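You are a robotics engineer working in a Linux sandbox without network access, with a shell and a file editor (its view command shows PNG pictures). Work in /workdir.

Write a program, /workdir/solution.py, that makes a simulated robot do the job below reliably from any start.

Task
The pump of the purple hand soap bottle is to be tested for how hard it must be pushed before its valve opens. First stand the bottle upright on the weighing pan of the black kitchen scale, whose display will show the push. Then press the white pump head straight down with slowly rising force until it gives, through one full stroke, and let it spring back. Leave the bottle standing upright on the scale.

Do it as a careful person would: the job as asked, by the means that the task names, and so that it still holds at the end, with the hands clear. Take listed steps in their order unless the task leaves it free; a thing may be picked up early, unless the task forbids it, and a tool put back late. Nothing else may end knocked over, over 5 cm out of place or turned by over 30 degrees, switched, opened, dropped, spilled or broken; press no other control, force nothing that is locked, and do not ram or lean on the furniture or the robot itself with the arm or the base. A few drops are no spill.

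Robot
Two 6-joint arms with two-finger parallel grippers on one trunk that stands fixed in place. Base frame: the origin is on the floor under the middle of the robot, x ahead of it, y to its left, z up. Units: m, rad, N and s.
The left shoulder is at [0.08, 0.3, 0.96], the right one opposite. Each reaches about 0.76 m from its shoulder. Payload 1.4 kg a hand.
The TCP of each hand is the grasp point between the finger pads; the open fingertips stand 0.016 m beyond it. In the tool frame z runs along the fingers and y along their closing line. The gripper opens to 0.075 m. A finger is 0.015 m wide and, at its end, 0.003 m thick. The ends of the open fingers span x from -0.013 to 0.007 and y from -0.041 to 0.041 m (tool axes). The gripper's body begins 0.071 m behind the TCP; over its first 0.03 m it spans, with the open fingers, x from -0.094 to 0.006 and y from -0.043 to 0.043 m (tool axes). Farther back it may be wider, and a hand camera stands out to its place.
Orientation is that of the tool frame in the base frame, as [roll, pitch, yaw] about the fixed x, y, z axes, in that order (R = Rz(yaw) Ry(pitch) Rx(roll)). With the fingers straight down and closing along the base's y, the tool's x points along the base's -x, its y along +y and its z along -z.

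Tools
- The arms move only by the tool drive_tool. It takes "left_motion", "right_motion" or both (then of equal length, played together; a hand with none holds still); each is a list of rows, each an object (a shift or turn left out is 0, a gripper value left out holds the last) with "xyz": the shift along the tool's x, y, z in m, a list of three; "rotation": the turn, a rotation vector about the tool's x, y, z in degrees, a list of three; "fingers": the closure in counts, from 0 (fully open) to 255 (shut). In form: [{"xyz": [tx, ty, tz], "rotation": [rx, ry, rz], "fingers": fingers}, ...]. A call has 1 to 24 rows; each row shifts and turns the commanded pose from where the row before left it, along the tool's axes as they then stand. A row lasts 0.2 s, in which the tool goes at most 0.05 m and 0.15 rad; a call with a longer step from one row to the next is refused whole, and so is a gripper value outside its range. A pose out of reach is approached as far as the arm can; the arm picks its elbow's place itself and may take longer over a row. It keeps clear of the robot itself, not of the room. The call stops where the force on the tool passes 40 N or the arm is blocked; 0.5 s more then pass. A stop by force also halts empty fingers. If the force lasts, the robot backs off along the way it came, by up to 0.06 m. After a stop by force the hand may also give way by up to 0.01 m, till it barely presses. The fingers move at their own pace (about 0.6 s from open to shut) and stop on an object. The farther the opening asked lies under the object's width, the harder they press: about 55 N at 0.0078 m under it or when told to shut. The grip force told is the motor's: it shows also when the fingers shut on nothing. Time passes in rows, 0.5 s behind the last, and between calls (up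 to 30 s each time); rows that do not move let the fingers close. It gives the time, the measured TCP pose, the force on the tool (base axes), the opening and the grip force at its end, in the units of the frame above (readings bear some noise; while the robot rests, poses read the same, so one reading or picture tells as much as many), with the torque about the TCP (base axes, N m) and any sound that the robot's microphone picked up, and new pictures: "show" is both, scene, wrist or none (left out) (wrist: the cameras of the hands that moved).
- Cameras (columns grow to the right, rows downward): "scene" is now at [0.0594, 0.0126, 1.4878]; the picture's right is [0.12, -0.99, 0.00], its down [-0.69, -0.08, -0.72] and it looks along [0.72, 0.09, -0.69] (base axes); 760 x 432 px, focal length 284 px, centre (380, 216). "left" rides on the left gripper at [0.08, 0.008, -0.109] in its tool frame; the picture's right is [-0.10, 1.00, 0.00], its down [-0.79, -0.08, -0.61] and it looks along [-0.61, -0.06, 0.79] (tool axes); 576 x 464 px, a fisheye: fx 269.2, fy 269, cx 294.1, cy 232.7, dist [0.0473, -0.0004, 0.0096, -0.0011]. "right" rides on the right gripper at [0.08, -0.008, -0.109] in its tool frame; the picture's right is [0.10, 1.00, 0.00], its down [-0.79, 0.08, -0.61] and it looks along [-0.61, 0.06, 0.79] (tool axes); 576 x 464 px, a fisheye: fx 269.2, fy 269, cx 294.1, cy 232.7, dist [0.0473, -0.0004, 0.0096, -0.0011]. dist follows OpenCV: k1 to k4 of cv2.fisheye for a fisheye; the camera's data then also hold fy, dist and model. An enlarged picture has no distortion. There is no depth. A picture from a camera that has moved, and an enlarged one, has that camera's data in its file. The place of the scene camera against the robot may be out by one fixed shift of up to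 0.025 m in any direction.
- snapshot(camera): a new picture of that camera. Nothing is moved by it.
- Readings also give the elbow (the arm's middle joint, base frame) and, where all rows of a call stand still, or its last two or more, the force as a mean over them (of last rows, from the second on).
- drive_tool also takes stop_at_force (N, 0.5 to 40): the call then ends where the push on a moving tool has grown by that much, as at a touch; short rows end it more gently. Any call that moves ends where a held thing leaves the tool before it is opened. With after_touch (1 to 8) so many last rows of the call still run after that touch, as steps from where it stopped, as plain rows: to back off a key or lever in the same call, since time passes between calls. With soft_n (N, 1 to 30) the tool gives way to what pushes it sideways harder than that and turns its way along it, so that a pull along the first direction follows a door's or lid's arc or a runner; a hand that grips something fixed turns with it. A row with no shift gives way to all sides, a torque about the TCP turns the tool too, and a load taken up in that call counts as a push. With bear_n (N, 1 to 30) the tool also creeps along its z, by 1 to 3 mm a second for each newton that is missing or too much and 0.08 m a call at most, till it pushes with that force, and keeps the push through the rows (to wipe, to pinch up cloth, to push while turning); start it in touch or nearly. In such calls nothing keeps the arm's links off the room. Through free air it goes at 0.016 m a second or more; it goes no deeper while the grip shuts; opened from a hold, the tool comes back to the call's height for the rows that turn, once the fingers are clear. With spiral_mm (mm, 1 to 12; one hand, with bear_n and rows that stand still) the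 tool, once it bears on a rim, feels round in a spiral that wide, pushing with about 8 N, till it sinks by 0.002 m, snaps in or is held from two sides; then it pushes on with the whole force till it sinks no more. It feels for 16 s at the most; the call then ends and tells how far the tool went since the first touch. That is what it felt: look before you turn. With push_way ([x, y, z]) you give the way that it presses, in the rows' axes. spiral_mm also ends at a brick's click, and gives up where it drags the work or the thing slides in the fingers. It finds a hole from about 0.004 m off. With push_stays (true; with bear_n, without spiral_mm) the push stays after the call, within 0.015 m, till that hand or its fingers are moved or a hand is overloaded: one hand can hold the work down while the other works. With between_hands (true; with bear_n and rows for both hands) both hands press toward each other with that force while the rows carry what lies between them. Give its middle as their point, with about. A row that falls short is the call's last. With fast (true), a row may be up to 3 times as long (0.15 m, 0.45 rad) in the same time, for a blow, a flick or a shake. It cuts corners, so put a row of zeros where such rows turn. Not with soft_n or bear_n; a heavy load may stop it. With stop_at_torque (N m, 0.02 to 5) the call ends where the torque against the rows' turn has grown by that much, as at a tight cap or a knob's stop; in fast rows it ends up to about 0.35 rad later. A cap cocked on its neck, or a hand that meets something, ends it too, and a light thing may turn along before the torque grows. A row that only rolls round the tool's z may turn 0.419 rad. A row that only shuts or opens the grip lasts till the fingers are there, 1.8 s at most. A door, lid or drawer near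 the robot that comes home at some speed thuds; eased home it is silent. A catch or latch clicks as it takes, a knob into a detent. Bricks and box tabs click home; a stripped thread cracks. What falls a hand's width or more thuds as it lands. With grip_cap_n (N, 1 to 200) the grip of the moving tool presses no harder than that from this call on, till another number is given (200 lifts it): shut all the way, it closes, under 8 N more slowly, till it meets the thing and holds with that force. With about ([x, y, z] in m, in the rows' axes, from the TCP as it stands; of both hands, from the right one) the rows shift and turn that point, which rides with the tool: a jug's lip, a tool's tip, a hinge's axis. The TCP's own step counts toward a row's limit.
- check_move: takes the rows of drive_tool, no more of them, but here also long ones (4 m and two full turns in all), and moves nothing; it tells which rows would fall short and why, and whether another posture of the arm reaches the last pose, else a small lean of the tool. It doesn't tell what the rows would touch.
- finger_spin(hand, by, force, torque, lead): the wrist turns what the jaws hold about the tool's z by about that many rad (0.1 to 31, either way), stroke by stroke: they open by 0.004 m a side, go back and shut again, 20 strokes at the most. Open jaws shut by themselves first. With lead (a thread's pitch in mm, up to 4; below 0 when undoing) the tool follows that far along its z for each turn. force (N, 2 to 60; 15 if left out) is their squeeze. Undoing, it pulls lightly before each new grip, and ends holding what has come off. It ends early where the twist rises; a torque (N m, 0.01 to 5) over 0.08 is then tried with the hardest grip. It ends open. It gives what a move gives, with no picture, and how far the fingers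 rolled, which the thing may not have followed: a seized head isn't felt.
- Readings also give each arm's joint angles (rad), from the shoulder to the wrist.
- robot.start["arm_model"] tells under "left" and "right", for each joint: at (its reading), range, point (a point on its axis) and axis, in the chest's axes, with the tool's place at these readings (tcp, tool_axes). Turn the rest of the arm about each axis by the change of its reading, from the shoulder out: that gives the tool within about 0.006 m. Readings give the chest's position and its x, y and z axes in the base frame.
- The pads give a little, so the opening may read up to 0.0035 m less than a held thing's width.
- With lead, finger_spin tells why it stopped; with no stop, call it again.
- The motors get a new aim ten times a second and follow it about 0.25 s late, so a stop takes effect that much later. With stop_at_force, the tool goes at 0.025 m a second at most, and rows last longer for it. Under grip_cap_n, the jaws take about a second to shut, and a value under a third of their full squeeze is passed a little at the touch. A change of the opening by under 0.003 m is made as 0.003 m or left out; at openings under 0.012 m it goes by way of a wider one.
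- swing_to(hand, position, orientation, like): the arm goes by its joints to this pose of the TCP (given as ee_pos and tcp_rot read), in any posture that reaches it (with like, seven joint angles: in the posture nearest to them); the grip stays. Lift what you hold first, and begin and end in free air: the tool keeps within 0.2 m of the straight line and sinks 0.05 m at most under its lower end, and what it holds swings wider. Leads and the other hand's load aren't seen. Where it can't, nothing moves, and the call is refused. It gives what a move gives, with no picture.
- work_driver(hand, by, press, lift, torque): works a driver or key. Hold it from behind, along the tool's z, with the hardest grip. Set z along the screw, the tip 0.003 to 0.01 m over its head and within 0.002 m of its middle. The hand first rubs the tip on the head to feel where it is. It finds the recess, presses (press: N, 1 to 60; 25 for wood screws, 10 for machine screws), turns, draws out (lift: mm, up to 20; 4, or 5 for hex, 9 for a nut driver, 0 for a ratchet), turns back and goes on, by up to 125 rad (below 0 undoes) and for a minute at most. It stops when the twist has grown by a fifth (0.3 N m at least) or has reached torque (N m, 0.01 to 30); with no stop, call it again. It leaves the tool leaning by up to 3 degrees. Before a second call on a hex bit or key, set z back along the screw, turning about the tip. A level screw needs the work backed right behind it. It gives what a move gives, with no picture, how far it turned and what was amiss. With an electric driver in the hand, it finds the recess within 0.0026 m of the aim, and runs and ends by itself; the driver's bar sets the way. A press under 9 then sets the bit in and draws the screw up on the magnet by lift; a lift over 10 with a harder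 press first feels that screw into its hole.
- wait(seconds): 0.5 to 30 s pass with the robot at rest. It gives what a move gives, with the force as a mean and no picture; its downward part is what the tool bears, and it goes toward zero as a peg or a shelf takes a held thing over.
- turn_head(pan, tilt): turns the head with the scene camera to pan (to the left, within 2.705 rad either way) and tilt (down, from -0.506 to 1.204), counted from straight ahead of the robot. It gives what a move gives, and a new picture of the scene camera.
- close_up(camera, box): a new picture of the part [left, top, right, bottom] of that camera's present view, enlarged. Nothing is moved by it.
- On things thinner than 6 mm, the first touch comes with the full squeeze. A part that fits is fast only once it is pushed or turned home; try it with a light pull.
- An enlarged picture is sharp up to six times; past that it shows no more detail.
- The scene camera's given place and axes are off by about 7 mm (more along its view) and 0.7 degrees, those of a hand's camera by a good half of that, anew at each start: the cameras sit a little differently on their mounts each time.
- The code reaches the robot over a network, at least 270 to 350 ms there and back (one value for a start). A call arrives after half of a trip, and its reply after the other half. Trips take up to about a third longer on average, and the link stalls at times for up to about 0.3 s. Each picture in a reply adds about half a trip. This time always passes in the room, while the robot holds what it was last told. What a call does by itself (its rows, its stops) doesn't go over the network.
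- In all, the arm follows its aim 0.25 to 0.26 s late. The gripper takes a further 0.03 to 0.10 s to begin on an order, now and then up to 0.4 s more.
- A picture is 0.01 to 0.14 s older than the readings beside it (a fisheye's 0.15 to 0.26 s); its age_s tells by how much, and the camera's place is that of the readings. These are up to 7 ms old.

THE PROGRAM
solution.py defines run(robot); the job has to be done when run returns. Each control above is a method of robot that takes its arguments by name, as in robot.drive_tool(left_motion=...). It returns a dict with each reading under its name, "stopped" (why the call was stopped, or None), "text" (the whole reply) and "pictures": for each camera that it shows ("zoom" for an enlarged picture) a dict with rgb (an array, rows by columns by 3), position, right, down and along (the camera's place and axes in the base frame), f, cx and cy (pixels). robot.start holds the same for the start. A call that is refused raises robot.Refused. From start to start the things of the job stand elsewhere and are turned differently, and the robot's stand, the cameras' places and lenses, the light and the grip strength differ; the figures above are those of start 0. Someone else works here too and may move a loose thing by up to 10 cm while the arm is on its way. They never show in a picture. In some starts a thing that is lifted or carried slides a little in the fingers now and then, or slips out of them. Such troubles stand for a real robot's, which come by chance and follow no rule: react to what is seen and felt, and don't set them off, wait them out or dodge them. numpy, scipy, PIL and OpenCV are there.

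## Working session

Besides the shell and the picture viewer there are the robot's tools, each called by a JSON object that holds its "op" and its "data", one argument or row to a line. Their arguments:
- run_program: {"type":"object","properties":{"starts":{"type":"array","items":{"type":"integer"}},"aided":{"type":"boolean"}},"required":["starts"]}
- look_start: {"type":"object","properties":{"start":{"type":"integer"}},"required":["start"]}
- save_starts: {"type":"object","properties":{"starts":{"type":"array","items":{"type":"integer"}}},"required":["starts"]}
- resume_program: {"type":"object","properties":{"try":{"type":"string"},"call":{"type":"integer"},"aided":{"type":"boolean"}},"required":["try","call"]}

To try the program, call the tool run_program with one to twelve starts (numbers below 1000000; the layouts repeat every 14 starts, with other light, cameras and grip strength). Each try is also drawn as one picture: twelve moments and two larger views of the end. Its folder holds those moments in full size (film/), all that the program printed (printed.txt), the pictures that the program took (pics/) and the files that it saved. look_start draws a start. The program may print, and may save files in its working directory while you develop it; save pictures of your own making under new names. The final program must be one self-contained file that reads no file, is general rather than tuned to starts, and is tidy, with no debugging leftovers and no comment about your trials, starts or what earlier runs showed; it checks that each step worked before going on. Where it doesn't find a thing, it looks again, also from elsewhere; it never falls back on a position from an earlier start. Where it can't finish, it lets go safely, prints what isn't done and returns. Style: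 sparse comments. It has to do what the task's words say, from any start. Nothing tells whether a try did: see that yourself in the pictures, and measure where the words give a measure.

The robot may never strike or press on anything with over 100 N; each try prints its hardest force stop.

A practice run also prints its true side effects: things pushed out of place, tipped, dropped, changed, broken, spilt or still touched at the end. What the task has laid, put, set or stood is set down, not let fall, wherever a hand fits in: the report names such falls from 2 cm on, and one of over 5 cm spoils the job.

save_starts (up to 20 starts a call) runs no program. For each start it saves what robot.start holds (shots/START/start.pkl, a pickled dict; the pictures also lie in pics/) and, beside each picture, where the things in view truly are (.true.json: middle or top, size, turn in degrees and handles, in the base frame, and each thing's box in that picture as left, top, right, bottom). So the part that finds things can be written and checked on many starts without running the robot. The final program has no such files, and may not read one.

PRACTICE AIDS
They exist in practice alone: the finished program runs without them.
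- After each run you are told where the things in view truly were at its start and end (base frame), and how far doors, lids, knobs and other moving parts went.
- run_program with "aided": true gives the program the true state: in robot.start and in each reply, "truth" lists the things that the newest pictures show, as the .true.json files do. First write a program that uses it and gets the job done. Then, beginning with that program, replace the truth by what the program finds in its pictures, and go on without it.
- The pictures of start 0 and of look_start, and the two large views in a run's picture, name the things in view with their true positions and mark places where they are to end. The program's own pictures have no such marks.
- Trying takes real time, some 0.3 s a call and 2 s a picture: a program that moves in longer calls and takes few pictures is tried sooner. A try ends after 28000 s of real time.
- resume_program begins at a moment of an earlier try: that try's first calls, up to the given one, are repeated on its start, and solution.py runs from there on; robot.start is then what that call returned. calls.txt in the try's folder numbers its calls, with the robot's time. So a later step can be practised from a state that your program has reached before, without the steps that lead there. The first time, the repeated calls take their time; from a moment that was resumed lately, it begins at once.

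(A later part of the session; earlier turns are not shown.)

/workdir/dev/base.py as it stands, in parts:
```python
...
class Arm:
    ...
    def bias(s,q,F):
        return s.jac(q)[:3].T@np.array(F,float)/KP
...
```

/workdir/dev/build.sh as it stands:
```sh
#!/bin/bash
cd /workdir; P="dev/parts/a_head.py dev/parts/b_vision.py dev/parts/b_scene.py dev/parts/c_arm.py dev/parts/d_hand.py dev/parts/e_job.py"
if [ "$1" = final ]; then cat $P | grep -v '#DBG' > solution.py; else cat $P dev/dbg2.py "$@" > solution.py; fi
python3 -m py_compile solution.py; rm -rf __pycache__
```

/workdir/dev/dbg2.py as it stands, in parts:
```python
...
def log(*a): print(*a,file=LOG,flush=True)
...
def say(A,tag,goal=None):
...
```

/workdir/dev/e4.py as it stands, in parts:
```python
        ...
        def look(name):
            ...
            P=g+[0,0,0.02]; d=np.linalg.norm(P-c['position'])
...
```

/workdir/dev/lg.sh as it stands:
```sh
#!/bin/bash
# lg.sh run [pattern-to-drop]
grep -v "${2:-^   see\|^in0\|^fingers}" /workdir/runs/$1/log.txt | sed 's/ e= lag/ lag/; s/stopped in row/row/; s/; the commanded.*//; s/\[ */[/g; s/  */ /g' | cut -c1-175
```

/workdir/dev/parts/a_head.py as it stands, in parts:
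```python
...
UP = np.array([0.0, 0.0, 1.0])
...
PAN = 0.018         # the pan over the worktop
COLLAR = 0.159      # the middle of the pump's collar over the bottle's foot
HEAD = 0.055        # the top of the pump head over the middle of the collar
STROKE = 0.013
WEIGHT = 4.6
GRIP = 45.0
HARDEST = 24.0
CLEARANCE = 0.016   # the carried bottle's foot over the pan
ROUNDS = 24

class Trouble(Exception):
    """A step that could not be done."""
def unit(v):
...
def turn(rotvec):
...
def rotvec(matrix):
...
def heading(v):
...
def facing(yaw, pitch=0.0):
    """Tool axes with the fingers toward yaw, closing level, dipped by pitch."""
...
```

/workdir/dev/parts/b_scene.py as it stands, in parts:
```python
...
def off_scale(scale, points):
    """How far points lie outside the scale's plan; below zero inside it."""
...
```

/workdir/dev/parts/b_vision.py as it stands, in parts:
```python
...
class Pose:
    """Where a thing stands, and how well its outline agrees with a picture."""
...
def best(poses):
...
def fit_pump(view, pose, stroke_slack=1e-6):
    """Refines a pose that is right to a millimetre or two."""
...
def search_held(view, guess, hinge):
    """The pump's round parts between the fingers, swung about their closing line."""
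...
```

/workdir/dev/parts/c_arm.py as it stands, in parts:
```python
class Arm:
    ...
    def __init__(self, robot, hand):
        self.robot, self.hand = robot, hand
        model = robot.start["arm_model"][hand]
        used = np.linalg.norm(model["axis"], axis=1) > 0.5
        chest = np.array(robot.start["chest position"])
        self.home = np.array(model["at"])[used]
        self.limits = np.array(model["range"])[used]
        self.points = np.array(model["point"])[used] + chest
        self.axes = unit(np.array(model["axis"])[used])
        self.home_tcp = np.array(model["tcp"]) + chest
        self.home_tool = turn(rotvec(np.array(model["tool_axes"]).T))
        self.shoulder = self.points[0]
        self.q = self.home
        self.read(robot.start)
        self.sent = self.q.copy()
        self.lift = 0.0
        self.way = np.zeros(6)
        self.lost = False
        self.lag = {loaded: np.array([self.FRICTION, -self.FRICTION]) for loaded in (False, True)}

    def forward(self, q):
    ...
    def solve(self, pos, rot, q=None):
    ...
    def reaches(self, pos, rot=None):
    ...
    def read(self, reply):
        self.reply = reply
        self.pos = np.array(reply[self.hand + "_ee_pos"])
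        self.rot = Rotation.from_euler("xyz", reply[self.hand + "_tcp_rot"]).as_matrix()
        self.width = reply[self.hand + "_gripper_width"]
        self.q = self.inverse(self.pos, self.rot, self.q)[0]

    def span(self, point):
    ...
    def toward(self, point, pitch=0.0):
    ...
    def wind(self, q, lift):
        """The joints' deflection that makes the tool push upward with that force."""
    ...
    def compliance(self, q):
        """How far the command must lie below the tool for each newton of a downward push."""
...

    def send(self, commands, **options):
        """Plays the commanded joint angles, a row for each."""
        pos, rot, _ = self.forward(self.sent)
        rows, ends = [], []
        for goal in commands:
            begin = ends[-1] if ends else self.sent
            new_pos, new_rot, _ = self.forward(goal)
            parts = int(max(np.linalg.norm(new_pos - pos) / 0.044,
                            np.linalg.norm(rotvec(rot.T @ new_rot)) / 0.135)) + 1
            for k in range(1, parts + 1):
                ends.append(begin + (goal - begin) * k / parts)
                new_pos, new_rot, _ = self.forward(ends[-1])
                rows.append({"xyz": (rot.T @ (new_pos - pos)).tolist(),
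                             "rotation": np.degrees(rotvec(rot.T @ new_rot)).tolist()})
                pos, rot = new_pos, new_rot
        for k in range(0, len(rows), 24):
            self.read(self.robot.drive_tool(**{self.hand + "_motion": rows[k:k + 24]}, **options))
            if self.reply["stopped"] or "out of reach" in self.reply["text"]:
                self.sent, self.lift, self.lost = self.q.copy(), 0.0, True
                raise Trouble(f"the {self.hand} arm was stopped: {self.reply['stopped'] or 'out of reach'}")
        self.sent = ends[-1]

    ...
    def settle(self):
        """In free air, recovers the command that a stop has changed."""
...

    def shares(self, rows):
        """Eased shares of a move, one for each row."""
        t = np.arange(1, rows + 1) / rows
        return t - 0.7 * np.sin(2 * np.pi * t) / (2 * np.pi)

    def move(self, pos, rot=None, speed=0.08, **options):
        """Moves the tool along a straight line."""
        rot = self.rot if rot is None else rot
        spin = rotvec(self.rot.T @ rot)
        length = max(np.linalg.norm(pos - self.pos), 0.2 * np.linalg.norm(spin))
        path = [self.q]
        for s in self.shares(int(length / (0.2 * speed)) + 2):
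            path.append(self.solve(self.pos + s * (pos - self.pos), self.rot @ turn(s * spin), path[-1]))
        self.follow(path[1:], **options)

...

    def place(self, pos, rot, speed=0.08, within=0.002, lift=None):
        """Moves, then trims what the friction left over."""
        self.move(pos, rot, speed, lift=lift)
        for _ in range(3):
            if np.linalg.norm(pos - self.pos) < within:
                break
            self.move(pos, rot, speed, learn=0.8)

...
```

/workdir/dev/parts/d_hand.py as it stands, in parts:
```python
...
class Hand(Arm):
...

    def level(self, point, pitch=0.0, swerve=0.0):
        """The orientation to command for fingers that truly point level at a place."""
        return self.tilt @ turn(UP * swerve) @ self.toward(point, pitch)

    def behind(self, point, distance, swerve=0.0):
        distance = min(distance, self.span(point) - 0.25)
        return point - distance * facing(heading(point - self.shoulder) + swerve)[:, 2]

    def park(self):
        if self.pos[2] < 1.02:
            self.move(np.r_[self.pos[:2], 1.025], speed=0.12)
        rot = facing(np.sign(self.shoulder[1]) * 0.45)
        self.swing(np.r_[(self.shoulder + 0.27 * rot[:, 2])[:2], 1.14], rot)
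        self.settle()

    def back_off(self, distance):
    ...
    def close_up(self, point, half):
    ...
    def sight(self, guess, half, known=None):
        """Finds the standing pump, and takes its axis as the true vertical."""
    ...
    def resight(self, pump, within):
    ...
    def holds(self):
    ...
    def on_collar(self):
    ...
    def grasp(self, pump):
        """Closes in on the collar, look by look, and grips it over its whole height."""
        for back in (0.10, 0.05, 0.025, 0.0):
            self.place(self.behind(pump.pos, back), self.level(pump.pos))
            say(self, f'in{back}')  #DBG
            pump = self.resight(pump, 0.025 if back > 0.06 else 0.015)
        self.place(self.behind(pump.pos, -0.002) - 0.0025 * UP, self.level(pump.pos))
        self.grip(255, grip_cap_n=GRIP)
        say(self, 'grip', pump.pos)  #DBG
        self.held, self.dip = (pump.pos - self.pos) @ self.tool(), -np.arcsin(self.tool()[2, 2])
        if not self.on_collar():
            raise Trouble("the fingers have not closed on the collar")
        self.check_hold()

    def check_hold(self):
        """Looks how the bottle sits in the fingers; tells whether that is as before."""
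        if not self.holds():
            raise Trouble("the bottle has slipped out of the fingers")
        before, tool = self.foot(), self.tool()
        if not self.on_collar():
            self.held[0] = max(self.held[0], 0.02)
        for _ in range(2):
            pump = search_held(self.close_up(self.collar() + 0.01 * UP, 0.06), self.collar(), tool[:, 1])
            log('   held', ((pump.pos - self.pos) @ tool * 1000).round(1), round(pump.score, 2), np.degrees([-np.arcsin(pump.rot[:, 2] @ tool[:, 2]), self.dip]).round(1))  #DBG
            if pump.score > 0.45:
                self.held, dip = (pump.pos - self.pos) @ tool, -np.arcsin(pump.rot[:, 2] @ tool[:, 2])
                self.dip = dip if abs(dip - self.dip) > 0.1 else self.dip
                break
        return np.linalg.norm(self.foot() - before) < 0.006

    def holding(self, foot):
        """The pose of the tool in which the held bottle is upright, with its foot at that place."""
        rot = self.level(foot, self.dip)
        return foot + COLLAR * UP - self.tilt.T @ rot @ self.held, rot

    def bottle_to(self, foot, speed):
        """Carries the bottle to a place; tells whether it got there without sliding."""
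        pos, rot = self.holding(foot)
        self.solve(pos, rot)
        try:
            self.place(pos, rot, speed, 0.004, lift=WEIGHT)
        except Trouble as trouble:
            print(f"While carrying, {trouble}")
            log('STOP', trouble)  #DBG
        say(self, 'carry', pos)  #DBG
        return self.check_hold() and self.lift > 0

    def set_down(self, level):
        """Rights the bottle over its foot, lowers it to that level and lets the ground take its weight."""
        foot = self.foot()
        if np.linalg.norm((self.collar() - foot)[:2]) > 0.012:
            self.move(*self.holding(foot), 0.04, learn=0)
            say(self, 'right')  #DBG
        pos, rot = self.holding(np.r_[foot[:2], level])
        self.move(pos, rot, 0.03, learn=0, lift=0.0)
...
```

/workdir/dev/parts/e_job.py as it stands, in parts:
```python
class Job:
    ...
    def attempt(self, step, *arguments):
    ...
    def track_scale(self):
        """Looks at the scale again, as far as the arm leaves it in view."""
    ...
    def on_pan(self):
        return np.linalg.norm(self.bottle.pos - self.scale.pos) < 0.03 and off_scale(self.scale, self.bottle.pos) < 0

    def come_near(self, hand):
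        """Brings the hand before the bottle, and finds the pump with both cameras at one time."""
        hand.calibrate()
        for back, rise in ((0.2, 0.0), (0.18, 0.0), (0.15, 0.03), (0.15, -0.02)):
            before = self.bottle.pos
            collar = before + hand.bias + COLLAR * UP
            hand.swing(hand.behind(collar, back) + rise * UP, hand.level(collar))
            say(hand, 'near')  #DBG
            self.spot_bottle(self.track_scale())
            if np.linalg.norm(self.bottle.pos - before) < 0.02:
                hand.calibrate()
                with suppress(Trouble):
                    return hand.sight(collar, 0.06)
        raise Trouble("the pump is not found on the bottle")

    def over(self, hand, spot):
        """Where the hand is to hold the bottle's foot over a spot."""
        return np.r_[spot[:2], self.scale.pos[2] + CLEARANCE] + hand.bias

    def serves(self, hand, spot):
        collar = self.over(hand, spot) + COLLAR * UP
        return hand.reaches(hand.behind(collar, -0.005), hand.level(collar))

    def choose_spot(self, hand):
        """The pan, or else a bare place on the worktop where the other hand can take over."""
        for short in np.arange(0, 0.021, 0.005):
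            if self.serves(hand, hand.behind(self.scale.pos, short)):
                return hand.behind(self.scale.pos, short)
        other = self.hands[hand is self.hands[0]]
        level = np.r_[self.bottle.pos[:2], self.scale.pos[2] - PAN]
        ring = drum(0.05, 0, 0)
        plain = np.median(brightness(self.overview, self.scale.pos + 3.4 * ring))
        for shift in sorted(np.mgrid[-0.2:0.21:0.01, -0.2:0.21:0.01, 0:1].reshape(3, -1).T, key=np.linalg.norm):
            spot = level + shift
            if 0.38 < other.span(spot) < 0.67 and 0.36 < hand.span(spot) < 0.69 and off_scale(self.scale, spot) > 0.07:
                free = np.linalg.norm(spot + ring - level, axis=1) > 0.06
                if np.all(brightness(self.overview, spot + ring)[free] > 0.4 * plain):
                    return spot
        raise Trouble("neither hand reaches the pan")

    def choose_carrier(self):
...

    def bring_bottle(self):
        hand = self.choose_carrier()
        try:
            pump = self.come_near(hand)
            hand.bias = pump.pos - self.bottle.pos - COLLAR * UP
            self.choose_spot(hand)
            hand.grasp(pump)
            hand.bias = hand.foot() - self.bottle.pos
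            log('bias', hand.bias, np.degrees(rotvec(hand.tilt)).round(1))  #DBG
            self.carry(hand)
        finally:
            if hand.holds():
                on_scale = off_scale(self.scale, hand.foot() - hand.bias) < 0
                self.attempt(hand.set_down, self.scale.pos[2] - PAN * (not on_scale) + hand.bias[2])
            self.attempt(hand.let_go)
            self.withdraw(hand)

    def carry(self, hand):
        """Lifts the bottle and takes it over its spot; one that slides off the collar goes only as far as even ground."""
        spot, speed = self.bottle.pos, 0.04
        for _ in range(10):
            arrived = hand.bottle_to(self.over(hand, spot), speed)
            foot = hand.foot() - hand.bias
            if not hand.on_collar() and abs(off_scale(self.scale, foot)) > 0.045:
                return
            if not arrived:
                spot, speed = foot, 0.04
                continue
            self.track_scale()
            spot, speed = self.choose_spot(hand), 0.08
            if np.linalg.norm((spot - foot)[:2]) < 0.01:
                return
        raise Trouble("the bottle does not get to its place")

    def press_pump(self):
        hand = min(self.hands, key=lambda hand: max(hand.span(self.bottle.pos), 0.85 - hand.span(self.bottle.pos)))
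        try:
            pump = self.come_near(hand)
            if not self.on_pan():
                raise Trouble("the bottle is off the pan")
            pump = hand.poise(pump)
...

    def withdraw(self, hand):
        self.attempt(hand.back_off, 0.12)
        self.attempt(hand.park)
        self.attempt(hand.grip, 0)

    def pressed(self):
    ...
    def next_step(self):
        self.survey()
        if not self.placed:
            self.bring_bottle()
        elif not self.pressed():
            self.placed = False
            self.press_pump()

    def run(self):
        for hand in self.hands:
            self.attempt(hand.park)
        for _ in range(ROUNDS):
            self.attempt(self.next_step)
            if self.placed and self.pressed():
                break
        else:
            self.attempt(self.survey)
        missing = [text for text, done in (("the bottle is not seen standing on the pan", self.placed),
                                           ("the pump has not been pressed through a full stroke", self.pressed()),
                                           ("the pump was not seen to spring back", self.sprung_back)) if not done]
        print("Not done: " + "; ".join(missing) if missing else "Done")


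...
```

```bash
cd /workdir; mkdir -p dev/old; cp dev/parts/*.py dev/old/; python3 - <<'EOF'
s=open('dev/parts/c_arm.py').read()
a=s.index('    def send(self'); b=s.index('    def shares(self')
s=s[:a]+'''    def aim(self, command):
        """Commands joint angles outright. Unlike rows, this bears a load that holds the tool far from them."""
        pos, rot, _ = self.forward(command)
        self.read(self.robot.swing_to(hand=self.hand, position=pos.tolist(), like=self.reply[self.hand + "_joint angles"],
                                      orientation=Rotation.from_matrix(rot).as_euler("xyz").tolist()))
        self.sent = command
        if self.reply["stopped"]:
            self.sent, self.lift = self.q, 0.0
            raise Trouble(f"the {self.hand} arm was stopped: {self.reply['stopped']}")

    def drive(self, rows, **options):
        """Plays rows that end at the sent command; a stop short of it is a trouble."""
        for k in range(0, len(rows), 24):
            self.read(self.robot.drive_tool(**{self.hand + "_motion": rows[k:k + 24]}, **options))
            why = self.reply["stopped"] or "out of reach" in self.reply["text"] and "out of reach"
            if why:
                short = np.linalg.norm(self.forward(self.sent)[0] - self.pos)
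                log('DRIVE STOP', why, short)  #DBG
                self.sent = self.q
                self.aim(self.q)
                if short > 0.025:
                    raise Trouble(f"the {self.hand} arm was stopped: {why}")
                return

    def send(self, commands):
        """Plays the commanded joint angles, a row for each."""
        pos, rot, _ = self.forward(self.sent)
        rows = []
        for goal in commands:
            new_pos, new_rot, _ = self.forward(goal)
            parts = int(max(np.linalg.norm(new_pos - pos) / 0.044,
                            np.linalg.norm(rotvec(rot.T @ new_rot)) / 0.135)) + 1
            for k in range(1, parts + 1):
                new_pos, new_rot, _ = self.forward(self.sent + (goal - self.sent) * k / parts)
                rows.append({"xyz": (rot.T @ (new_pos - pos)).tolist(),
                             "rotation": np.degrees(rotvec(rot.T @ new_rot)).tolist()})
                pos, rot = new_pos, new_rot
            self.sent = goal
        self.drive(rows)

    def follow(self, path, learn=0.5):
        """Runs through these joint angles, each joint's command ahead by its friction, which is learnt on the way."""
        begin = last = self.q
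        lead, lag = self.sent - self.q - self.wind(self.q, self.lift), self.lag[self.lift > 0]
        commands = []
        for q in path:
            moves = np.abs(q - last) > 0.0015
            self.way = np.where(moves, np.sign(q - last), self.way)
            last = np.where(moves, q, last)
            lead = np.where(moves, np.where(self.way > 0, *lag), lead)
            commands.append(q + self.wind(q, self.lift) + lead)
        if self.lift:
            for command in commands:
                self.aim(command)
        else:
            self.send(commands)
        miss = learn * np.clip(path[-1] - self.q, -0.012, 0.012) * (last != begin)
        lag += miss * [self.way > 0, self.way < 0]

'''+s[b:]
a=s.index('    def place(self')
s=s[:a]+'''    def place(self, pos, rot):
        """Moves, then trims what the friction left over."""
        self.move(pos, rot)
        for _ in range(3):
            if np.linalg.norm(pos - self.pos) < 0.002:
                break
            self.move(pos, rot, learn=0.8)

    def grip(self, fingers):
        self.drive([{"fingers": fingers}], grip_cap_n=GRIP)

    def bear(self, lift, step):
        """Brings the upward push of the tool to that force, in steps of that size."""
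        for force in np.linspace(self.lift, lift, int(np.ceil(abs(lift - self.lift) / step)) + 1)[1:]:
            self.aim(self.sent + self.wind(self.q, force - self.lift))
            self.lift = force

    def borne(self):
        """The upward push that the springs show."""
        return (self.forward(self.sent)[0] - self.pos)[2] / self.compliance(self.q)


'''
s=s.replace("        self.lost = False\n","")
s=s.replace('''        self.width = reply[self.hand + "_gripper_width"]
''','''        self.width, self.squeeze = reply[self.hand + "_gripper_width"], reply[self.hand + "_gripper_force"]
''')
s=s.replace("def move(self, pos, rot=None, speed=0.08, **options):","def move(self, pos, rot=None, speed=0.08, learn=0.5):").replace("self.follow(path[1:], **options)","self.follow(path[1:], learn)")
open('dev/parts/c_arm.py','w').write(s)

s=open('dev/parts/d_hand.py').read()
s=s.replace('''    def level(self, point, pitch=0.0, swerve=0.0):
        """The orientation to command for fingers that truly point level at a place."""
        return self.tilt @ turn(UP * swerve) @ self.toward(point, pitch)

    def behind(self, point, distance, swerve=0.0):
        distance = min(distance, self.span(point) - 0.25)
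        return point - distance * facing(heading(point - self.shoulder) + swerve)[:, 2]

    def park(self):
''','''    def level(self, point, pitch=0.0):
        """The orientation to command for fingers that truly point level at a place."""
        return self.tilt @ self.toward(point, pitch)

    def behind(self, point, distance):
        return point - min(distance, self.span(point) - 0.25) * self.toward(point)[:, 2]

    def park(self):
        self.aim(self.q)
''').replace("        self.settle()\n","")
s=s.replace("self.grip(255, grip_cap_n=GRIP)","self.grip(255)")
a=s.index('    def check_hold')
s=s[:a]+'''    def check_hold(self):
        """Looks how the bottle sits in the fingers."""
        if self.squeeze < 0.3 * GRIP:
            self.read(self.robot.wait(seconds=1.0))
        if not self.holds():
            raise Trouble("the bottle has slipped out of the fingers")
        tool = self.tool()
        if not self.on_collar():
            self.held[0] = max(self.held[0], 0.02 if self.width > 0.015 else 0.04)
        for _ in range(2):
            pump = search_held(self.close_up(self.collar() + 0.01 * UP, 0.06), self.collar(), tool[:, 1])
            log('   held', ((pump.pos - self.pos) @ tool * 1000).round(1), round(pump.score, 2), np.degrees([-np.arcsin(pump.rot[:, 2] @ tool[:, 2]), self.dip]).round(1))  #DBG
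            if pump.score > 0.45:
                self.held, dip = (pump.pos - self.pos) @ tool, -np.arcsin(pump.rot[:, 2] @ tool[:, 2])
                self.dip = dip if abs(dip - self.dip) > 0.1 else self.dip
                return

    def shift_bottle(self, way, most, learn=0.5):
        """One short step of the bottle's foot, with the bottle kept upright; looks at the hold if it feels changed."""
        foot, width = self.foot() + unit(way) * min(np.linalg.norm(way), most), self.width
        rot = self.level(foot, self.dip)
        pos = foot + COLLAR * UP - self.tilt.T @ rot @ self.held
        self.follow([self.solve(pos, rot)], learn)
        say(self, 'step', pos)  #DBG
        if abs(self.width - width) > 0.001 or self.squeeze < 0.3 * GRIP:
            self.check_hold()

    def set_down(self, level):
        """Rights the bottle over its foot and lowers it to that level, or until something else bears it."""
        if np.linalg.norm((self.collar() - self.foot())[:2]) > 0.015:
            self.shift_bottle(np.zeros(3), 0.0, learn=0)
        for _ in range(8):
            if self.foot()[2] < level + 0.003 or self.borne() < 0.5 * WEIGHT:
                break
            self.shift_bottle((level - self.foot()) * UP, 0.012, learn=0)

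    def unload(self):
        """Eases the lift until the ground has taken all the weight."""
        self.lift = 0.0
        for _ in range(12):
            if self.borne() < 0.4:
                break
            self.aim(self.sent - self.wind(self.q, min(self.borne(), 1.2)))
            say(self, 'unload')  #DBG

    def over_head(self, collar, back, gap):
        """The pose of the tool with the fingers' lower edge that far over the pump head."""
        return self.behind(collar, back) + (HEAD + 0.008 + gap) * UP, self.level(collar, 0.05)

    def reaches_head(self, collar, spare=0.0):
        return self.reaches(*self.over_head(collar, TIP - spare, 0.012))

    def poise(self, pump):
        """Brings the shut fingertips just over the pump head, look by look."""
        self.grip(255)
        for back, gap, within in ((0.11, 0.02, 0.03), (0.06, 0.02, 0.025), (0.03, 0.016, 0.02),
                                  (TIP, 0.01, 0.015), (TIP, 0.005, 0.008)):
            self.place(*self.over_head(pump.pos, back, gap))
            say(self, f'ov{gap}')  #DBG
            pump = self.resight(pump, within)
        self.place(*self.over_head(pump.pos, TIP, 0.004))
        say(self, 'poised')  #DBG
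        return pump

    def watch_stroke(self, pump, expected):
        """Measures how far the head is down."""
        for _ in range(3):
            view = self.close_up(pump.pos + 0.02 * UP, 0.06)
            seen = best(fit_pump(view, Pose(pump.pos, pump.rot, np.clip(expected + change, 0, STROKE)), 0.01)
                        for change in (-0.002, 0, 0.002))
            log('   stroke', round(seen.stroke * 1000, 1), round(seen.score, 2), ((seen.pos - pump.pos) * 1000).round(1), np.degrees(seen.rot[:2, 2]).round(1))  #DBG
            if seen.score > 0.5:
                return seen
        raise Trouble("the pump is no longer seen under the fingers")

    def press(self, pump):
        """Pushes harder in small steps until the head is all the way down, and a little more to be sure of it."""
        while pump.stroke < STROKE - 0.0006:
            if -self.lift > HARDEST:
                raise Trouble("the pump does not go all the way down")
            self.bear(self.lift - 1.5, 0.5)
            say(self, 'press')  #DBG
            pump = self.watch_stroke(pump, pump.stroke + 0.001)
            self.deepest = max(self.deepest, pump.stroke)
            if pump.rot[2, 2] < np.cos(0.1):
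                raise Trouble("the bottle begins to tip")
        self.bear(self.lift - 2.0, 0.5)
        say(self, 'full')  #DBG

    def ease_off(self, pump):
        self.bear(0.0, 2.0)
        say(self, 'eased')  #DBG
        self.move(*self.over_head(pump.pos, TIP + 0.003, 0.012), learn=0)
        self.move(*self.over_head(pump.pos, 0.05, 0.02), learn=0)
        say(self, 'off')  #DBG

    def sees_head_up(self, pump):
        for back in (0.06, 0.08, 0.11):
            self.move(*self.over_head(pump.pos, back, 0.02))
            with suppress(Trouble):
                if self.watch_stroke(self.sight(pump.pos, 0.02, pump), 0.0).stroke < 0.002:
                    return True
        return False


'''
open('dev/parts/d_hand.py','w').write(s)

s=open('dev/parts/a_head.py').read()
s=s.replace("STROKE = 0.013\n","STROKE = 0.013\nTIP = 0.009         # the pressing tool's point short of the pump's axis\n").replace("HARDEST = 24.0","HARDEST = 22.0")
open('dev/parts/a_head.py','w').write(s)

s=open('dev/parts/e_job.py').read()
s=s.replace('''        return np.linalg.norm(self.bottle.pos - self.scale.pos) < 0.03 and off_scale(self.scale, self.bottle.pos) < 0
''','''        return np.linalg.norm(self.bottle.pos - self.scale.pos) < 0.035

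    def ground(self, hand, foot, margin=0.0):
        """The level, for that hand, of what lies under a place or within the margin of it."""
        return self.scale.pos[2] + hand.bias[2] - PAN * (off_scale(self.scale, foot - hand.bias) > margin)
''')
s=s.replace('''                    return hand.sight(collar, 0.06)
''','''                    pump = hand.sight(collar, 0.06)
                    hand.bias = pump.pos - self.bottle.pos - COLLAR * UP
                    return pump
''')
a=s.index('    def over(self'); b=s.index('        other = self.hands[hand')
s=s[:a]+'''    def serves(self, hand, spot):
        collar = np.r_[spot[:2], self.scale.pos[2] + CLEARANCE + COLLAR] + hand.bias
        return hand.reaches(hand.behind(collar, -0.005), hand.level(collar))

    def choose_spot(self, hand):
        """The pan, short of its middle if need be, or else a bare place on the worktop for the other hand to take over."""
        spots = [hand.behind(self.scale.pos, short) for short in np.arange(0, 0.021, 0.005)]
        for spot in spots:
            if hand.reaches_head(spot + hand.bias + COLLAR * UP, 0.008):
                return spot
        if self.serves(hand, spots[-1]):
            return spots[-1]
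'''+s[b:]
a=s.index('    def bring_bottle'); b=s.index('    def withdraw')
s=s[:a]+'''    def bring_bottle(self):
        hand = self.choose_carrier()
        try:
            pump = self.come_near(hand)
            self.choose_spot(hand)
            hand.grasp(pump)
            hand.bias = hand.foot() - self.bottle.pos
            log('bias', hand.bias, np.degrees(rotvec(hand.tilt)).round(1))  #DBG
            self.carry(hand)
        finally:
            if hand.lift and hand.holds():
                self.attempt(hand.set_down, self.ground(hand, hand.foot()))
            self.attempt(hand.unload)
            self.attempt(hand.grip, 0)
            say(hand, 'open')  #DBG
            self.withdraw(hand)

    def carry(self, hand):
        """Takes the bottle over its spot, low and step by step; one that slides goes only as far as even ground."""
        self.track_scale()
        spot = self.choose_spot(hand)
        hand.bear(WEIGHT, 1.6)
        for _ in range(40):
            way = (spot + hand.bias - hand.foot()) * [1, 1, 0]
            ahead = hand.foot() + unit(way) * min(np.linalg.norm(way), STEP)
            rise = self.ground(hand, ahead, 0.07) + CLEARANCE - ahead[2]
            if rise > 0.007:
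                hand.shift_bottle(rise * UP, 0.018)
            elif np.linalg.norm(way) > 0.006:
                if 0.04 < off_scale(self.scale, hand.foot() - hand.bias) < 0.08:
                    hand.check_hold()
                    if hand.foot()[2] < ahead[2] - 0.005:
                        continue
                hand.shift_bottle(ahead + rise * UP - hand.foot(), 1.5 * STEP)
            else:
                self.track_scale()
                before, spot = spot, self.choose_spot(hand)
                if np.linalg.norm(spot - before) < 0.012:
                    return
            if not hand.on_collar() and abs(off_scale(self.scale, hand.foot() - hand.bias)) > 0.045:
                return
        raise Trouble("the bottle does not get to its place")

    def choose_presser(self):
        return min(self.hands, key=lambda hand: max(hand.span(self.bottle.pos), 0.85 - hand.span(self.bottle.pos)))

    def ready_to_press(self):
        hand = self.choose_presser()
        return self.on_pan() and (not hand.bias.any() or hand.reaches_head(self.bottle.pos + hand.bias + COLLAR * UP))

    def press_pump(self):
        hand = self.choose_presser()
        try:
            pump = self.come_near(hand)
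            if not self.ready_to_press():
                raise Trouble("the bottle is not in its place on the pan")
            pump = hand.poise(pump)
            self.attempt(hand.press, pump)
            hand.ease_off(pump)
            self.sprung_back = hand.sees_head_up(pump)
        finally:
            self.withdraw(hand)

'''+s[b:]
s=s.replace('''        if not self.placed:
            self.bring_bottle()
        elif not self.pressed():
            self.placed = False
            self.press_pump()
''','''        if self.placed and self.pressed():
            return
        self.placed = False
        if self.ready_to_press():
            self.press_pump()
        else:
            self.bring_bottle()
''')
open('dev/parts/e_job.py','w').write(s)
s=open('dev/parts/a_head.py').read()
s=s.replace("ROUNDS = 24","STEP = 0.03\nROUNDS = 24")
open('dev/parts/a_head.py','w').write(s)
EOF
dev/build.sh
```

```text
(no output)
```

{"op": "run_program", "data": {
  "starts": [18,23,21],
  "aided": true
}}

```text
start 18: the program ran to its end; ended at 234 s after 171 calls; force stops 0; side effects: none; picture: runs/036_start18/film.png
truly, at the start (base frame, m): hand soap bottle middle [0.6, 0.019, 0.997], turned -90.0 degrees; kitchen scale pan top [0.618, 0.239, 0.932], turned -90.0 degrees; soap pump middle [0.603, 0.011, 1.121], slid to -0.0 (shut 0.0, open 0.013); kitchen scale tare button middle [0.514, 0.184, 0.933], slid to -0.0 (shut 0.0, open 0.002); disposal switch middle [0.318, -0.42, 0.78], turned to -6.0 degrees (shut -6.0, open 6.0); kitchen scale middle [0.6, 0.239, 0.923], turned -90.0 degrees; soap pump collar middle [0.6, 0.019, 1.009], turned -90.0 degrees
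truly, at the end (base frame, m): hand soap bottle middle [0.61, 0.231, 1.015], turned -25.0 degrees; kitchen scale pan top [0.618, 0.239, 0.932], turned -90.0 degrees; soap pump middle [0.618, 0.231, 1.139], slid to -0.0 (shut 0.0, open 0.013); soap pump collar middle [0.61, 0.231, 1.027], turned -25.0 degrees; kitchen scale tare button middle [0.514, 0.184, 0.933], slid to -0.0 (shut 0.0, open 0.002); disposal switch middle [0.318, -0.42, 0.78], turned to -6.0 degrees (shut -6.0, open 6.0); kitchen scale middle [0.6, 0.239, 0.923], turned -90.0 degrees; spray button middle [0.664, -0.633, 1.156], slid to -0.0 (shut 0.0, open 0.003); spray head middle [0.683, -0.644, 1.15], slid to -0.0 (shut 0.0, open 0.07)
truly, parts that move: soap pump slides from 0 (shut) to 13 (open) mm: -0 at the start, -0 to 13 on the way, -0 at the end; kitchen scale tare button slides from 0 (shut) to 2 (open) mm: -0 at the start, -0 to -0 on the way, -0 at the end; disposal switch turns from -6 (shut) to 6 (open) degrees: -6 at the start, -6 to -6 on the way, -6 at the end; spray button slides from 0 (shut) to 3 (open) mm: -0 at the start, -0 to -0 on the way, -0 at the end; spray head slides from 0 (shut) to 70 (open) mm: -0 at the start, -0 to -0 on the way, -0 at the end
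Done

start 23: the program ran to its end; ended at 168 s after 128 calls; force stops 0; side effects: none; picture: runs/036_start23/film.png
truly, at the start (base frame, m): hand soap bottle middle [0.502, -0.08, 0.997], turned -90.0 degrees; kitchen scale pan top [0.52, 0.14, 0.932], turned -90.0 degrees; soap pump middle [0.505, -0.088, 1.121], slid to -0.0 (shut 0.0, open 0.013); kitchen scale tare button middle [0.416, 0.085, 0.933], slid to -0.0 (shut 0.0, open 0.002); kitchen scale middle [0.502, 0.14, 0.923], turned -90.0 degrees; disposal switch middle [0.318, -0.37, 0.78], turned to -6.0 degrees (shut -6.0, open 6.0); soap pump collar middle [0.502, -0.08, 1.009], turned -90.0 degrees
truly, at the end (base frame, m): hand soap bottle middle [0.508, 0.134, 1.015], turned -69.0 degrees; soap pump middle [0.513, 0.128, 1.139], slid to -0.0 (shut 0.0, open 0.013); soap pump collar middle [0.508, 0.134, 1.027], turned -69.0 degrees; disposal switch middle [0.318, -0.37, 0.78], turned to -6.0 degrees (shut -6.0, open 6.0); kitchen scale middle [0.502, 0.14, 0.923], turned -90.0 degrees; spray button middle [0.664, -0.583, 1.156], slid to -0.0 (shut 0.0, open 0.003); kitchen scale tare button middle [0.416, 0.085, 0.933], slid to -0.0 (shut 0.0, open 0.002); spray head middle [0.683, -0.594, 1.15], slid to -0.0 (shut 0.0, open 0.07)
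truly, parts that move: soap pump slides from 0 (shut) to 13 (open) mm: -0 at the start, -0 to 13 on the way, -0 at the end; kitchen scale tare button slides from 0 (shut) to 2 (open) mm: -0 at the start, -0 to -0 on the way, -0 at the end; disposal switch turns from -6 (shut) to 6 (open) degrees: -6 at the start, -6 to -6 on the way, -6 at the end; spray button slides from 0 (shut) to 3 (open) mm: -0 at the start, -0 to -0 on the way, -0 at the end; spray head slides from 0 (shut) to 70 (open) mm: -0 at the start, -0 to -0 on the way, -0 at the end
Done

start 21: the program ran to its end; ended at 277 s after 201 calls; force stops 0; side effects: none; picture: runs/036_start21/film.png
truly, at the start (base frame, m): hand soap bottle middle [0.699, -0.13, 0.997], turned -90.0 degrees; kitchen scale pan top [0.717, 0.09, 0.932], turned -90.0 degrees; soap pump middle [0.702, -0.138, 1.121], slid to -0.0 (shut 0.0, open 0.013); disposal switch middle [0.368, -0.42, 0.78], turned to -6.0 degrees (shut -6.0, open 6.0); left base unit door middle [0.384, 0.281, 0.521], turned to 0.0 degrees (shut 0.0, open 108.0)
truly, at the end (base frame, m): hand soap bottle middle [0.709, 0.089, 1.015], turned -52.0 degrees; kitchen scale pan top [0.717, 0.09, 0.932], turned -90.0 degrees; soap pump middle [0.716, 0.085, 1.139], slid to -0.0 (shut 0.0, open 0.013); disposal switch middle [0.368, -0.42, 0.78], turned to -6.0 degrees (shut -6.0, open 6.0)
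truly, parts that move: soap pump slides from 0 (shut) to 13 (open) mm: -0 at the start, -0 to 13 on the way, -0 at the end; disposal switch turns from -6 (shut) to 6 (open) degrees: -6 at the start, -6 to -6 on the way, -6 at the end; left base unit door turns from 0 (shut) to 108 (open) degrees: 0 at the start, 0 to 0 on the way, 0 at the end; kitchen scale tare button slides from 0 (shut) to 2 (open) mm: -0 at the start, -0 to -0 on the way, -0 at the end
Trouble: the left arm was stopped: stopped (left hand): the held thing left the tool; the commanded pose is now the measured one
Trouble: the bottle has slipped out of the fingers
Done
```

```bash
cd /workdir; dev/lg.sh 036_start18 | cut -c1-160
```

```text
scale [0.6133 0.2254 0.9491] -0.1 0.89
bottle [0.5947 0.0056 0.9311] [-19. -220. -18.] 0 0.56
near l t=20.8 p=[0.4173 0.1018 1.0879] lag=6 pitch=0.5 L=0.0 Fz=-1.7 w=0.0749 | ([0.6, 0.019, 0.997], -90.0, 0) -0.0 
track [76.2 -169.1 0. ] 0.3
bottle [0.595 0.0057 0.9311] [-18. -220. -18.] -1 0.59
grip l t=37.3 p=[0.5869 0.0147 1.1022] e=[2.8 -1.1 -0.2] lag=3 pitch=-6.8 L=0.0 Fz=0.5 w=0.0328 | ([0.6, 0.019, 0.997], -90.0, 0) -0.0 
 held [1. 0.1 -4.7] 0.77 [-3.1 -0.5]
bias [-0.0124 0.0108 0.011 ] [-6.7 -3.6 0. ]
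track [81.2 174.7 0. ] 0.22
step l t=43.6 p=[0.5891 0.0137 1.1139] e=[0.9 0.4 -4.3] lag=74 pitch=-6.7 L=4.6 Fz=-7.0 w=0.0328 | ([0.602, 0.018, 1.004], -90.0, 1) -0.0 
step l t=44.7 p=[0.5888 0.0453 1.1462] e=[-1.9 1.9 28. ] lag=31 pitch=-10.4 L=4.6 Fz=-2.2 w=0.0268 | ([0.606, 0.036, 0.999], -75.0, 5) -0.0 
 held [52.8 0.4 9.8] 0.44 [5.6 -0.5]
 held [54.7 0.4 9.4] 0.44 [1.9 -0.5]
step l t=50.3 p=[0.6051 0.0384 1.1587] e=[-0.2 0.8 4.1] lag=55 pitch=-7.2 L=4.6 Fz=-3.5 w=0.0174 | ([0.626, 0.037, 1.0], -44.0, 5) -0.0 
step l t=51.5 p=[0.6047 0.0367 1.1579] e=[-1.8 -0.4 11.2] lag=38 pitch=-8.4 L=4.6 Fz=-0.2 w=0.0174 | ([0.629, 0.036, 0.999], -44.0, 4) -0.0 
step l t=52.6 p=[0.6085 0.0363 1.1576] e=[-1. 2. 11.8] lag=47 pitch=-8.1 L=4.6 Fz=-6.1 w=0.0174 | ([0.632, 0.034, 0.999], -44.0, 4) -0.0 
step l t=53.7 p=[0.6116 0.0353 1.1577] e=[-1.2 1. 12.2] lag=47 pitch=-8.3 L=4.6 Fz=-6.3 w=0.0174 | ([0.636, 0.033, 0.999], -44.0, 4) -0.0 
step l t=54.8 p=[0.6144 0.0341 1.158 ] e=[-1.8 1.1 12.4] lag=47 pitch=-8.3 L=4.6 Fz=-4.6 w=0.0174 | ([0.638, 0.032, 0.999], -44.0, 4) -0.0 
step l t=55.9 p=[0.6178 0.0327 1.158 ] e=[-1.3 0.9 12.1] lag=48 pitch=-8.2 L=4.6 Fz=-5.0 w=0.0174 | ([0.641, 0.03, 0.999], -44.0, 4) -0.0 
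step l t=57.0 p=[0.6213 0.0313 1.1579] e=[-1. 0.8 12. ] lag=48 pitch=-8.1 L=4.6 Fz=-6.6 w=0.0174 | ([0.645, 0.029, 0.999], -44.0, 4) -0.0 
step l t=58.0 p=[0.624 0.0306 1.1581] e=[-1.6 1.2 12.3] lag=48 pitch=-8.1 L=4.6 Fz=-5.6 w=0.0174 | ([0.648, 0.028, 0.999], -44.0, 4) -0.0 
step l t=59.1 p=[0.6264 0.0296 1.1583] e=[-1.9 0.9 12.3] lag=48 pitch=-8.0 L=4.6 Fz=-5.6 w=0.0174 | ([0.65, 0.027, 1.0], -44.0, 5) -0.0 
unload l t=60.2 p=[0.6269 0.0294 1.1572] lag=33 pitch=-7.9 L=0.0 Fz=-4.2 w=0.0174 | ([0.65, 0.027, 1.0], -44.0, 5) -0.0 
unload l t=61.3 p=[0.627 0.0289 1.1566] lag=17 pitch=-7.9 L=0.0 Fz=-0.9 w=0.0174 | ([0.65, 0.027, 1.0], -44.0, 5) -0.0 
unload l t=62.4 p=[0.6272 0.0292 1.1555] lag=3 pitch=-7.7 L=0.0 Fz=-1.5 w=0.0174 | ([0.65, 0.027, 1.0], -44.0, 5) -0.0 
open l t=63.9 p=[0.6274 0.0291 1.1571] lag=3 pitch=-7.9 L=0.0 Fz=-0.8 w=0.0749 | ([0.644, 0.029, 0.997], -44.0, 0) -0.0 
scale [0.6133 0.2255 0.9491] -0.1 0.89
bottle [0.6398 0.0149 0.9311] [26. -211. -18.] 40 0.57
near l t=80.5 p=[0.4462 0.1115 1.0989] lag=5 pitch=-6.0 L=0.0 Fz=-0.7 w=0.0749 | ([0.644, 0.029, 0.997], -44.0, 0) -0.0 
track [-1.2 -3.4 -0. ] 0.4
bottle [0.64 0.0149 0.9311] [27. -211. -18.] 40 0.57
grip l t=104.6 p=[0.6295 0.0236 1.0994] e=[2.1 0.5 -3.9] lag=5 pitch=-4.7 L=0.0 Fz=-0.2 w=0.033 | ([0.644, 0.029, 0.997], -44.0, 0) -0.0 
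 held [-2.9 -0.7 -3. ] 0.72 [-0.8 0.2]
bias [-0.0133 0.0098 0.0122] [-5.4 -2.8 0. ]
track [108.6 176.8 0. ] 0.32
step l t=110.8 p=[0.6304 0.0215 1.1122] e=[0.7 -0. -3.2] lag=74 pitch=-4.5 L=4.6 Fz=-8.6 w=0.033 | ([0.644, 0.027, 1.006], -44.0, 1) -0.0 
step l t=111.9 p=[0.6272 0.0504 1.1061] e=[1.1 -1.2 -9.3] lag=71 pitch=-3.7 L=4.6 Fz=-3.6 w=0.033 | ([0.639, 0.055, 1.0], -42.0, 1) -0.0 
step l t=113.0 p=[0.626 0.0516 1.1213] e=[1. 0.3 -2.9] lag=78 pitch=-4.2 L=4.6 Fz=-6.0 w=0.033 | ([0.638, 0.055, 1.015], -42.0, 1) -0.0 
step l t=114.1 p=[0.6254 0.0509 1.1331] e=[0.4 -0.7 -0.3] lag=77 pitch=-4.5 L=4.6 Fz=-10.4 w=0.033 | ([0.638, 0.055, 1.026], -42.0, 1) -0.0 
step l t=115.3 p=[0.6219 0.0813 1.1343] e=[0.1 0.3 0.9] lag=66 pitch=-4.6 L=4.6 Fz=-1.9 w=0.033 | ([0.634, 0.085, 1.029], -39.0, 1) -0.0 
 held [-3.2 0.3 -3. ] 0.72 [-0.4 0.2]
step l t=117.7 p=[0.6183 0.1097 1.1301] e=[0.1 -0.2 -3. ] lag=69 pitch=-3.7 L=4.6 Fz=-3.5 w=0.033 | ([0.629, 0.114, 1.025], -37.0, 1) -0.0 
step l t=118.8 p=[0.614 0.1413 1.133 ] e=[0.4 1.5 -0.1] lag=66 pitch=-4.0 L=4.6 Fz=-2.7 w=0.033 | ([0.625, 0.145, 1.027], -34.0, 1) -0.0 
step l t=119.9 p=[0.6097 0.1711 1.1335] e=[-0.8 -0.3 0.4] lag=65 pitch=-3.8 L=4.6 Fz=-2.8 w=0.033 | ([0.62, 0.174, 1.028], -31.0, 1) -0.0 
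step l t=121.0 p=[0.6061 0.2004 1.1322] e=[-0.5 -1. -0.9] lag=60 pitch=-3.3 L=4.6 Fz=-2.5 w=0.033 | ([0.615, 0.204, 1.027], -28.0, 2) -0.0 
step l t=122.1 p=[0.6028 0.2325 1.1333] e=[-0.4 1.8 0.2] lag=59 pitch=-3.1 L=4.6 Fz=-4.0 w=0.033 | ([0.611, 0.233, 1.028], -25.0, 2) -0.0 
track [-0.3 0.2 -0. ] 0.72
step l t=123.8 p=[0.6014 0.2309 1.124 ] e=[-1. -1.3 2.7] lag=45 pitch=-3.8 L=4.6 Fz=-0.6 w=0.033 | ([0.61, 0.233, 1.021], -25.0, 2) -0.0 
step l t=124.9 p=[0.6024 0.2304 1.1189] e=[-0.6 -0.4 1.8] lag=46 pitch=-3.7 L=4.6 Fz=0.3 w=0.033 | ([0.612, 0.233, 1.016], -25.0, 2) -0.0 
unload l t=126.0 p=[0.6026 0.2305 1.1181] lag=32 pitch=-3.7 L=0.0 Fz=0.5 w=0.033 | ([0.612, 0.233, 1.016], -25.0, 2) -0.0 
unload l t=127.1 p=[0.6023 0.2306 1.1177] lag=17 pitch=-3.7 L=0.0 Fz=0.8 w=0.033 | ([0.612, 0.233, 1.016], -25.0, 2) -0.0 
unload l t=128.2 p=[0.6025 0.2306 1.1169] lag=4 pitch=-3.6 L=0.0 Fz=2.5 w=0.033 | ([0.612, 0.233, 1.016], -25.0, 2) -0.0 
open l t=129.7 p=[0.6024 0.2306 1.1189] lag=2 pitch=-4.1 L=0.0 Fz=-0.6 w=0.0749 | ([0.61, 0.231, 1.015], -25.0, 0) -0.0 
scale [0.6144 0.2261 0.9477] -0.0 0.81
bottle [0.605 0.2172 0.9477] [-9. -9. 0.] 62 0.59
near l t=143.9 p=[0.396 0.254 1.1134] lag=2 pitch=-2.6 L=0.0 Fz=-0.2 w=0.0749 | ([0.61, 0.231, 1.015], -25.0, 0) -0.0 
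track [-0.5 -0.1 0. ] 0.7
bottle [0.6049 0.2172 0.9477] [-9. -9. 0.] 62 0.6
ov0.02 l t=151.7 p=[0.4885 0.2378 1.2035] lag=2 pitch=-2.8 L=0.0 Fz=-2.6 w=0.0 | ([0.61, 0.231, 1.015], -25.0, 0) -0.0 
ov0.02 l t=154.7 p=[0.5426 0.2332 1.2118] lag=3 pitch=1.8 L=0.0 Fz=-0.4 w=0.0 | ([0.61, 0.231, 1.015], -25.0, 0) -0.0 
ov0.016 l t=161.0 p=[0.5687 0.2312 1.1966] lag=13 pitch=-2.4 L=0.0 Fz=-2.0 w=0.0 | ([0.61, 0.231, 1.015], -25.0, 0) -0.0 
ov0.01 l t=163.4 p=[0.5874 0.2307 1.1929] lag=4 pitch=-2.6 L=0.0 Fz=-3.1 w=0.0 | ([0.61, 0.231, 1.015], -25.0, 0) -0.0 
ov0.005 l t=165.7 p=[0.5881 0.2298 1.1884] lag=8 pitch=-2.5 L=0.0 Fz=0.5 w=0.0 | ([0.61, 0.231, 1.015], -25.0, 0) -0.0 
poised l t=169.1 p=[0.5878 0.2281 1.187 ] lag=3 pitch=-2.7 L=0.0 Fz=1.7 w=0.0 | ([0.61, 0.231, 1.015], -25.0, 0) -0.0 
press l t=172.4 p=[0.587 0.2289 1.18 ] lag=12 pitch=-1.8 L=-1.5 Fz=1.6 w=0.0 | ([0.61, 0.231, 1.015], -25.0, 0) 0.0001 
 stroke 0.1 0.75 [0.1 -0.1 0.3] [-0.6 0.2]
press l t=176.3 p=[0.5868 0.2286 1.1767] lag=26 pitch=-1.1 L=-3.0 Fz=2.5 w=0.0 | ([0.61, 0.231, 1.015], -25.0, 0) 0.0021 
 stroke 2.2 0.74 [0. 0.4 -1.3] [-0.5 0.2]
press l t=180.3 p=[0.5865 0.2288 1.1748] lag=42 pitch=-0.9 L=-4.5 Fz=3.5 w=0.0 | ([0.61, 0.231, 1.015], -25.0, 0) 0.0034 
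 stroke 3.5 0.74 [0.3 0. -0.9] [-0.5 0.1]
press l t=184.3 p=[0.5864 0.2288 1.1725] lag=58 pitch=-0.4 L=-6.0 Fz=5.8 w=0.0 | ([0.61, 0.231, 1.015], -25.0, 0) 0.0048 
 stroke 4.8 0.73 [-0.1 0.2 -0.9] [0. 0.1]
press l t=188.2 p=[0.5861 0.2283 1.1699] lag=73 pitch=0.1 L=-7.5 Fz=3.7 w=0.0 | ([0.61, 0.231, 1.015], -25.0, 0) 0.0067 
 stroke 6.7 0.76 [0.3 -0. -1.1] [0.1 0.1]
press l t=192.2 p=[0.5856 0.2289 1.1678] lag=88 pitch=0.5 L=-9.0 Fz=7.5 w=0.0 | ([0.61, 0.231, 1.015], -25.0, 0) 0.008 
 stroke 7.9 0.76 [-0. 0. -0.7] [0.4 0. ]
press l t=196.2 p=[0.5856 0.2287 1.1649] lag=103 pitch=1.1 L=-10.5 Fz=9.4 w=0.0 | ([0.61, 0.231, 1.015], -25.0, 0) 0.0094 
 stroke 9.4 0.73 [-0.3 0.2 -2.2] [0.4 -0. ]
press l t=200.1 p=[0.5852 0.2293 1.1617] lag=116 pitch=1.5 L=-12.0 Fz=10.2 w=0.0 | ([0.61, 0.231, 1.015], -25.0, 0) 0.011 
 stroke 10.9 0.73 [-0.2 0.1 -1.4] [0.7 -0. ]
press l t=204.1 p=[0.5847 0.2292 1.1587] lag=130 pitch=2.1 L=-13.5 Fz=10.7 w=0.0 | ([0.61, 0.231, 1.015], -25.0, 0) 0.0129 
 stroke 12.8 0.74 [0.3 0.3 -1. ] [0.5 -0.1]
full l t=209.1 p=[0.5847 0.2285 1.1573] lag=151 pitch=2.5 L=-15.5 Fz=11.3 w=0.0 | ([0.61, 0.231, 1.015], -25.0, 0) 0.013 
eased l t=217.8 p=[0.5868 0.2282 1.181 ] lag=6 pitch=-2.0 L=0.0 Fz=-1.9 w=0.0 | ([0.61, 0.231, 1.015], -25.0, 0) -0.0 
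off l t=220.8 p=[0.5479 0.2352 1.1947] lag=4 pitch=-1.4 L=0.0 Fz=2.3 w=0.0 | ([0.61, 0.231, 1.015], -25.0, 0) -0.0 
 stroke 1.1 0.79 [-0.3 0. 0.9] [-0.5 0.2]
scale [0.6146 0.2262 0.9476] -0.1 0.81
bottle [0.6047 0.2173 0.9476] [-10. -9. -0.] 63 0.57
```

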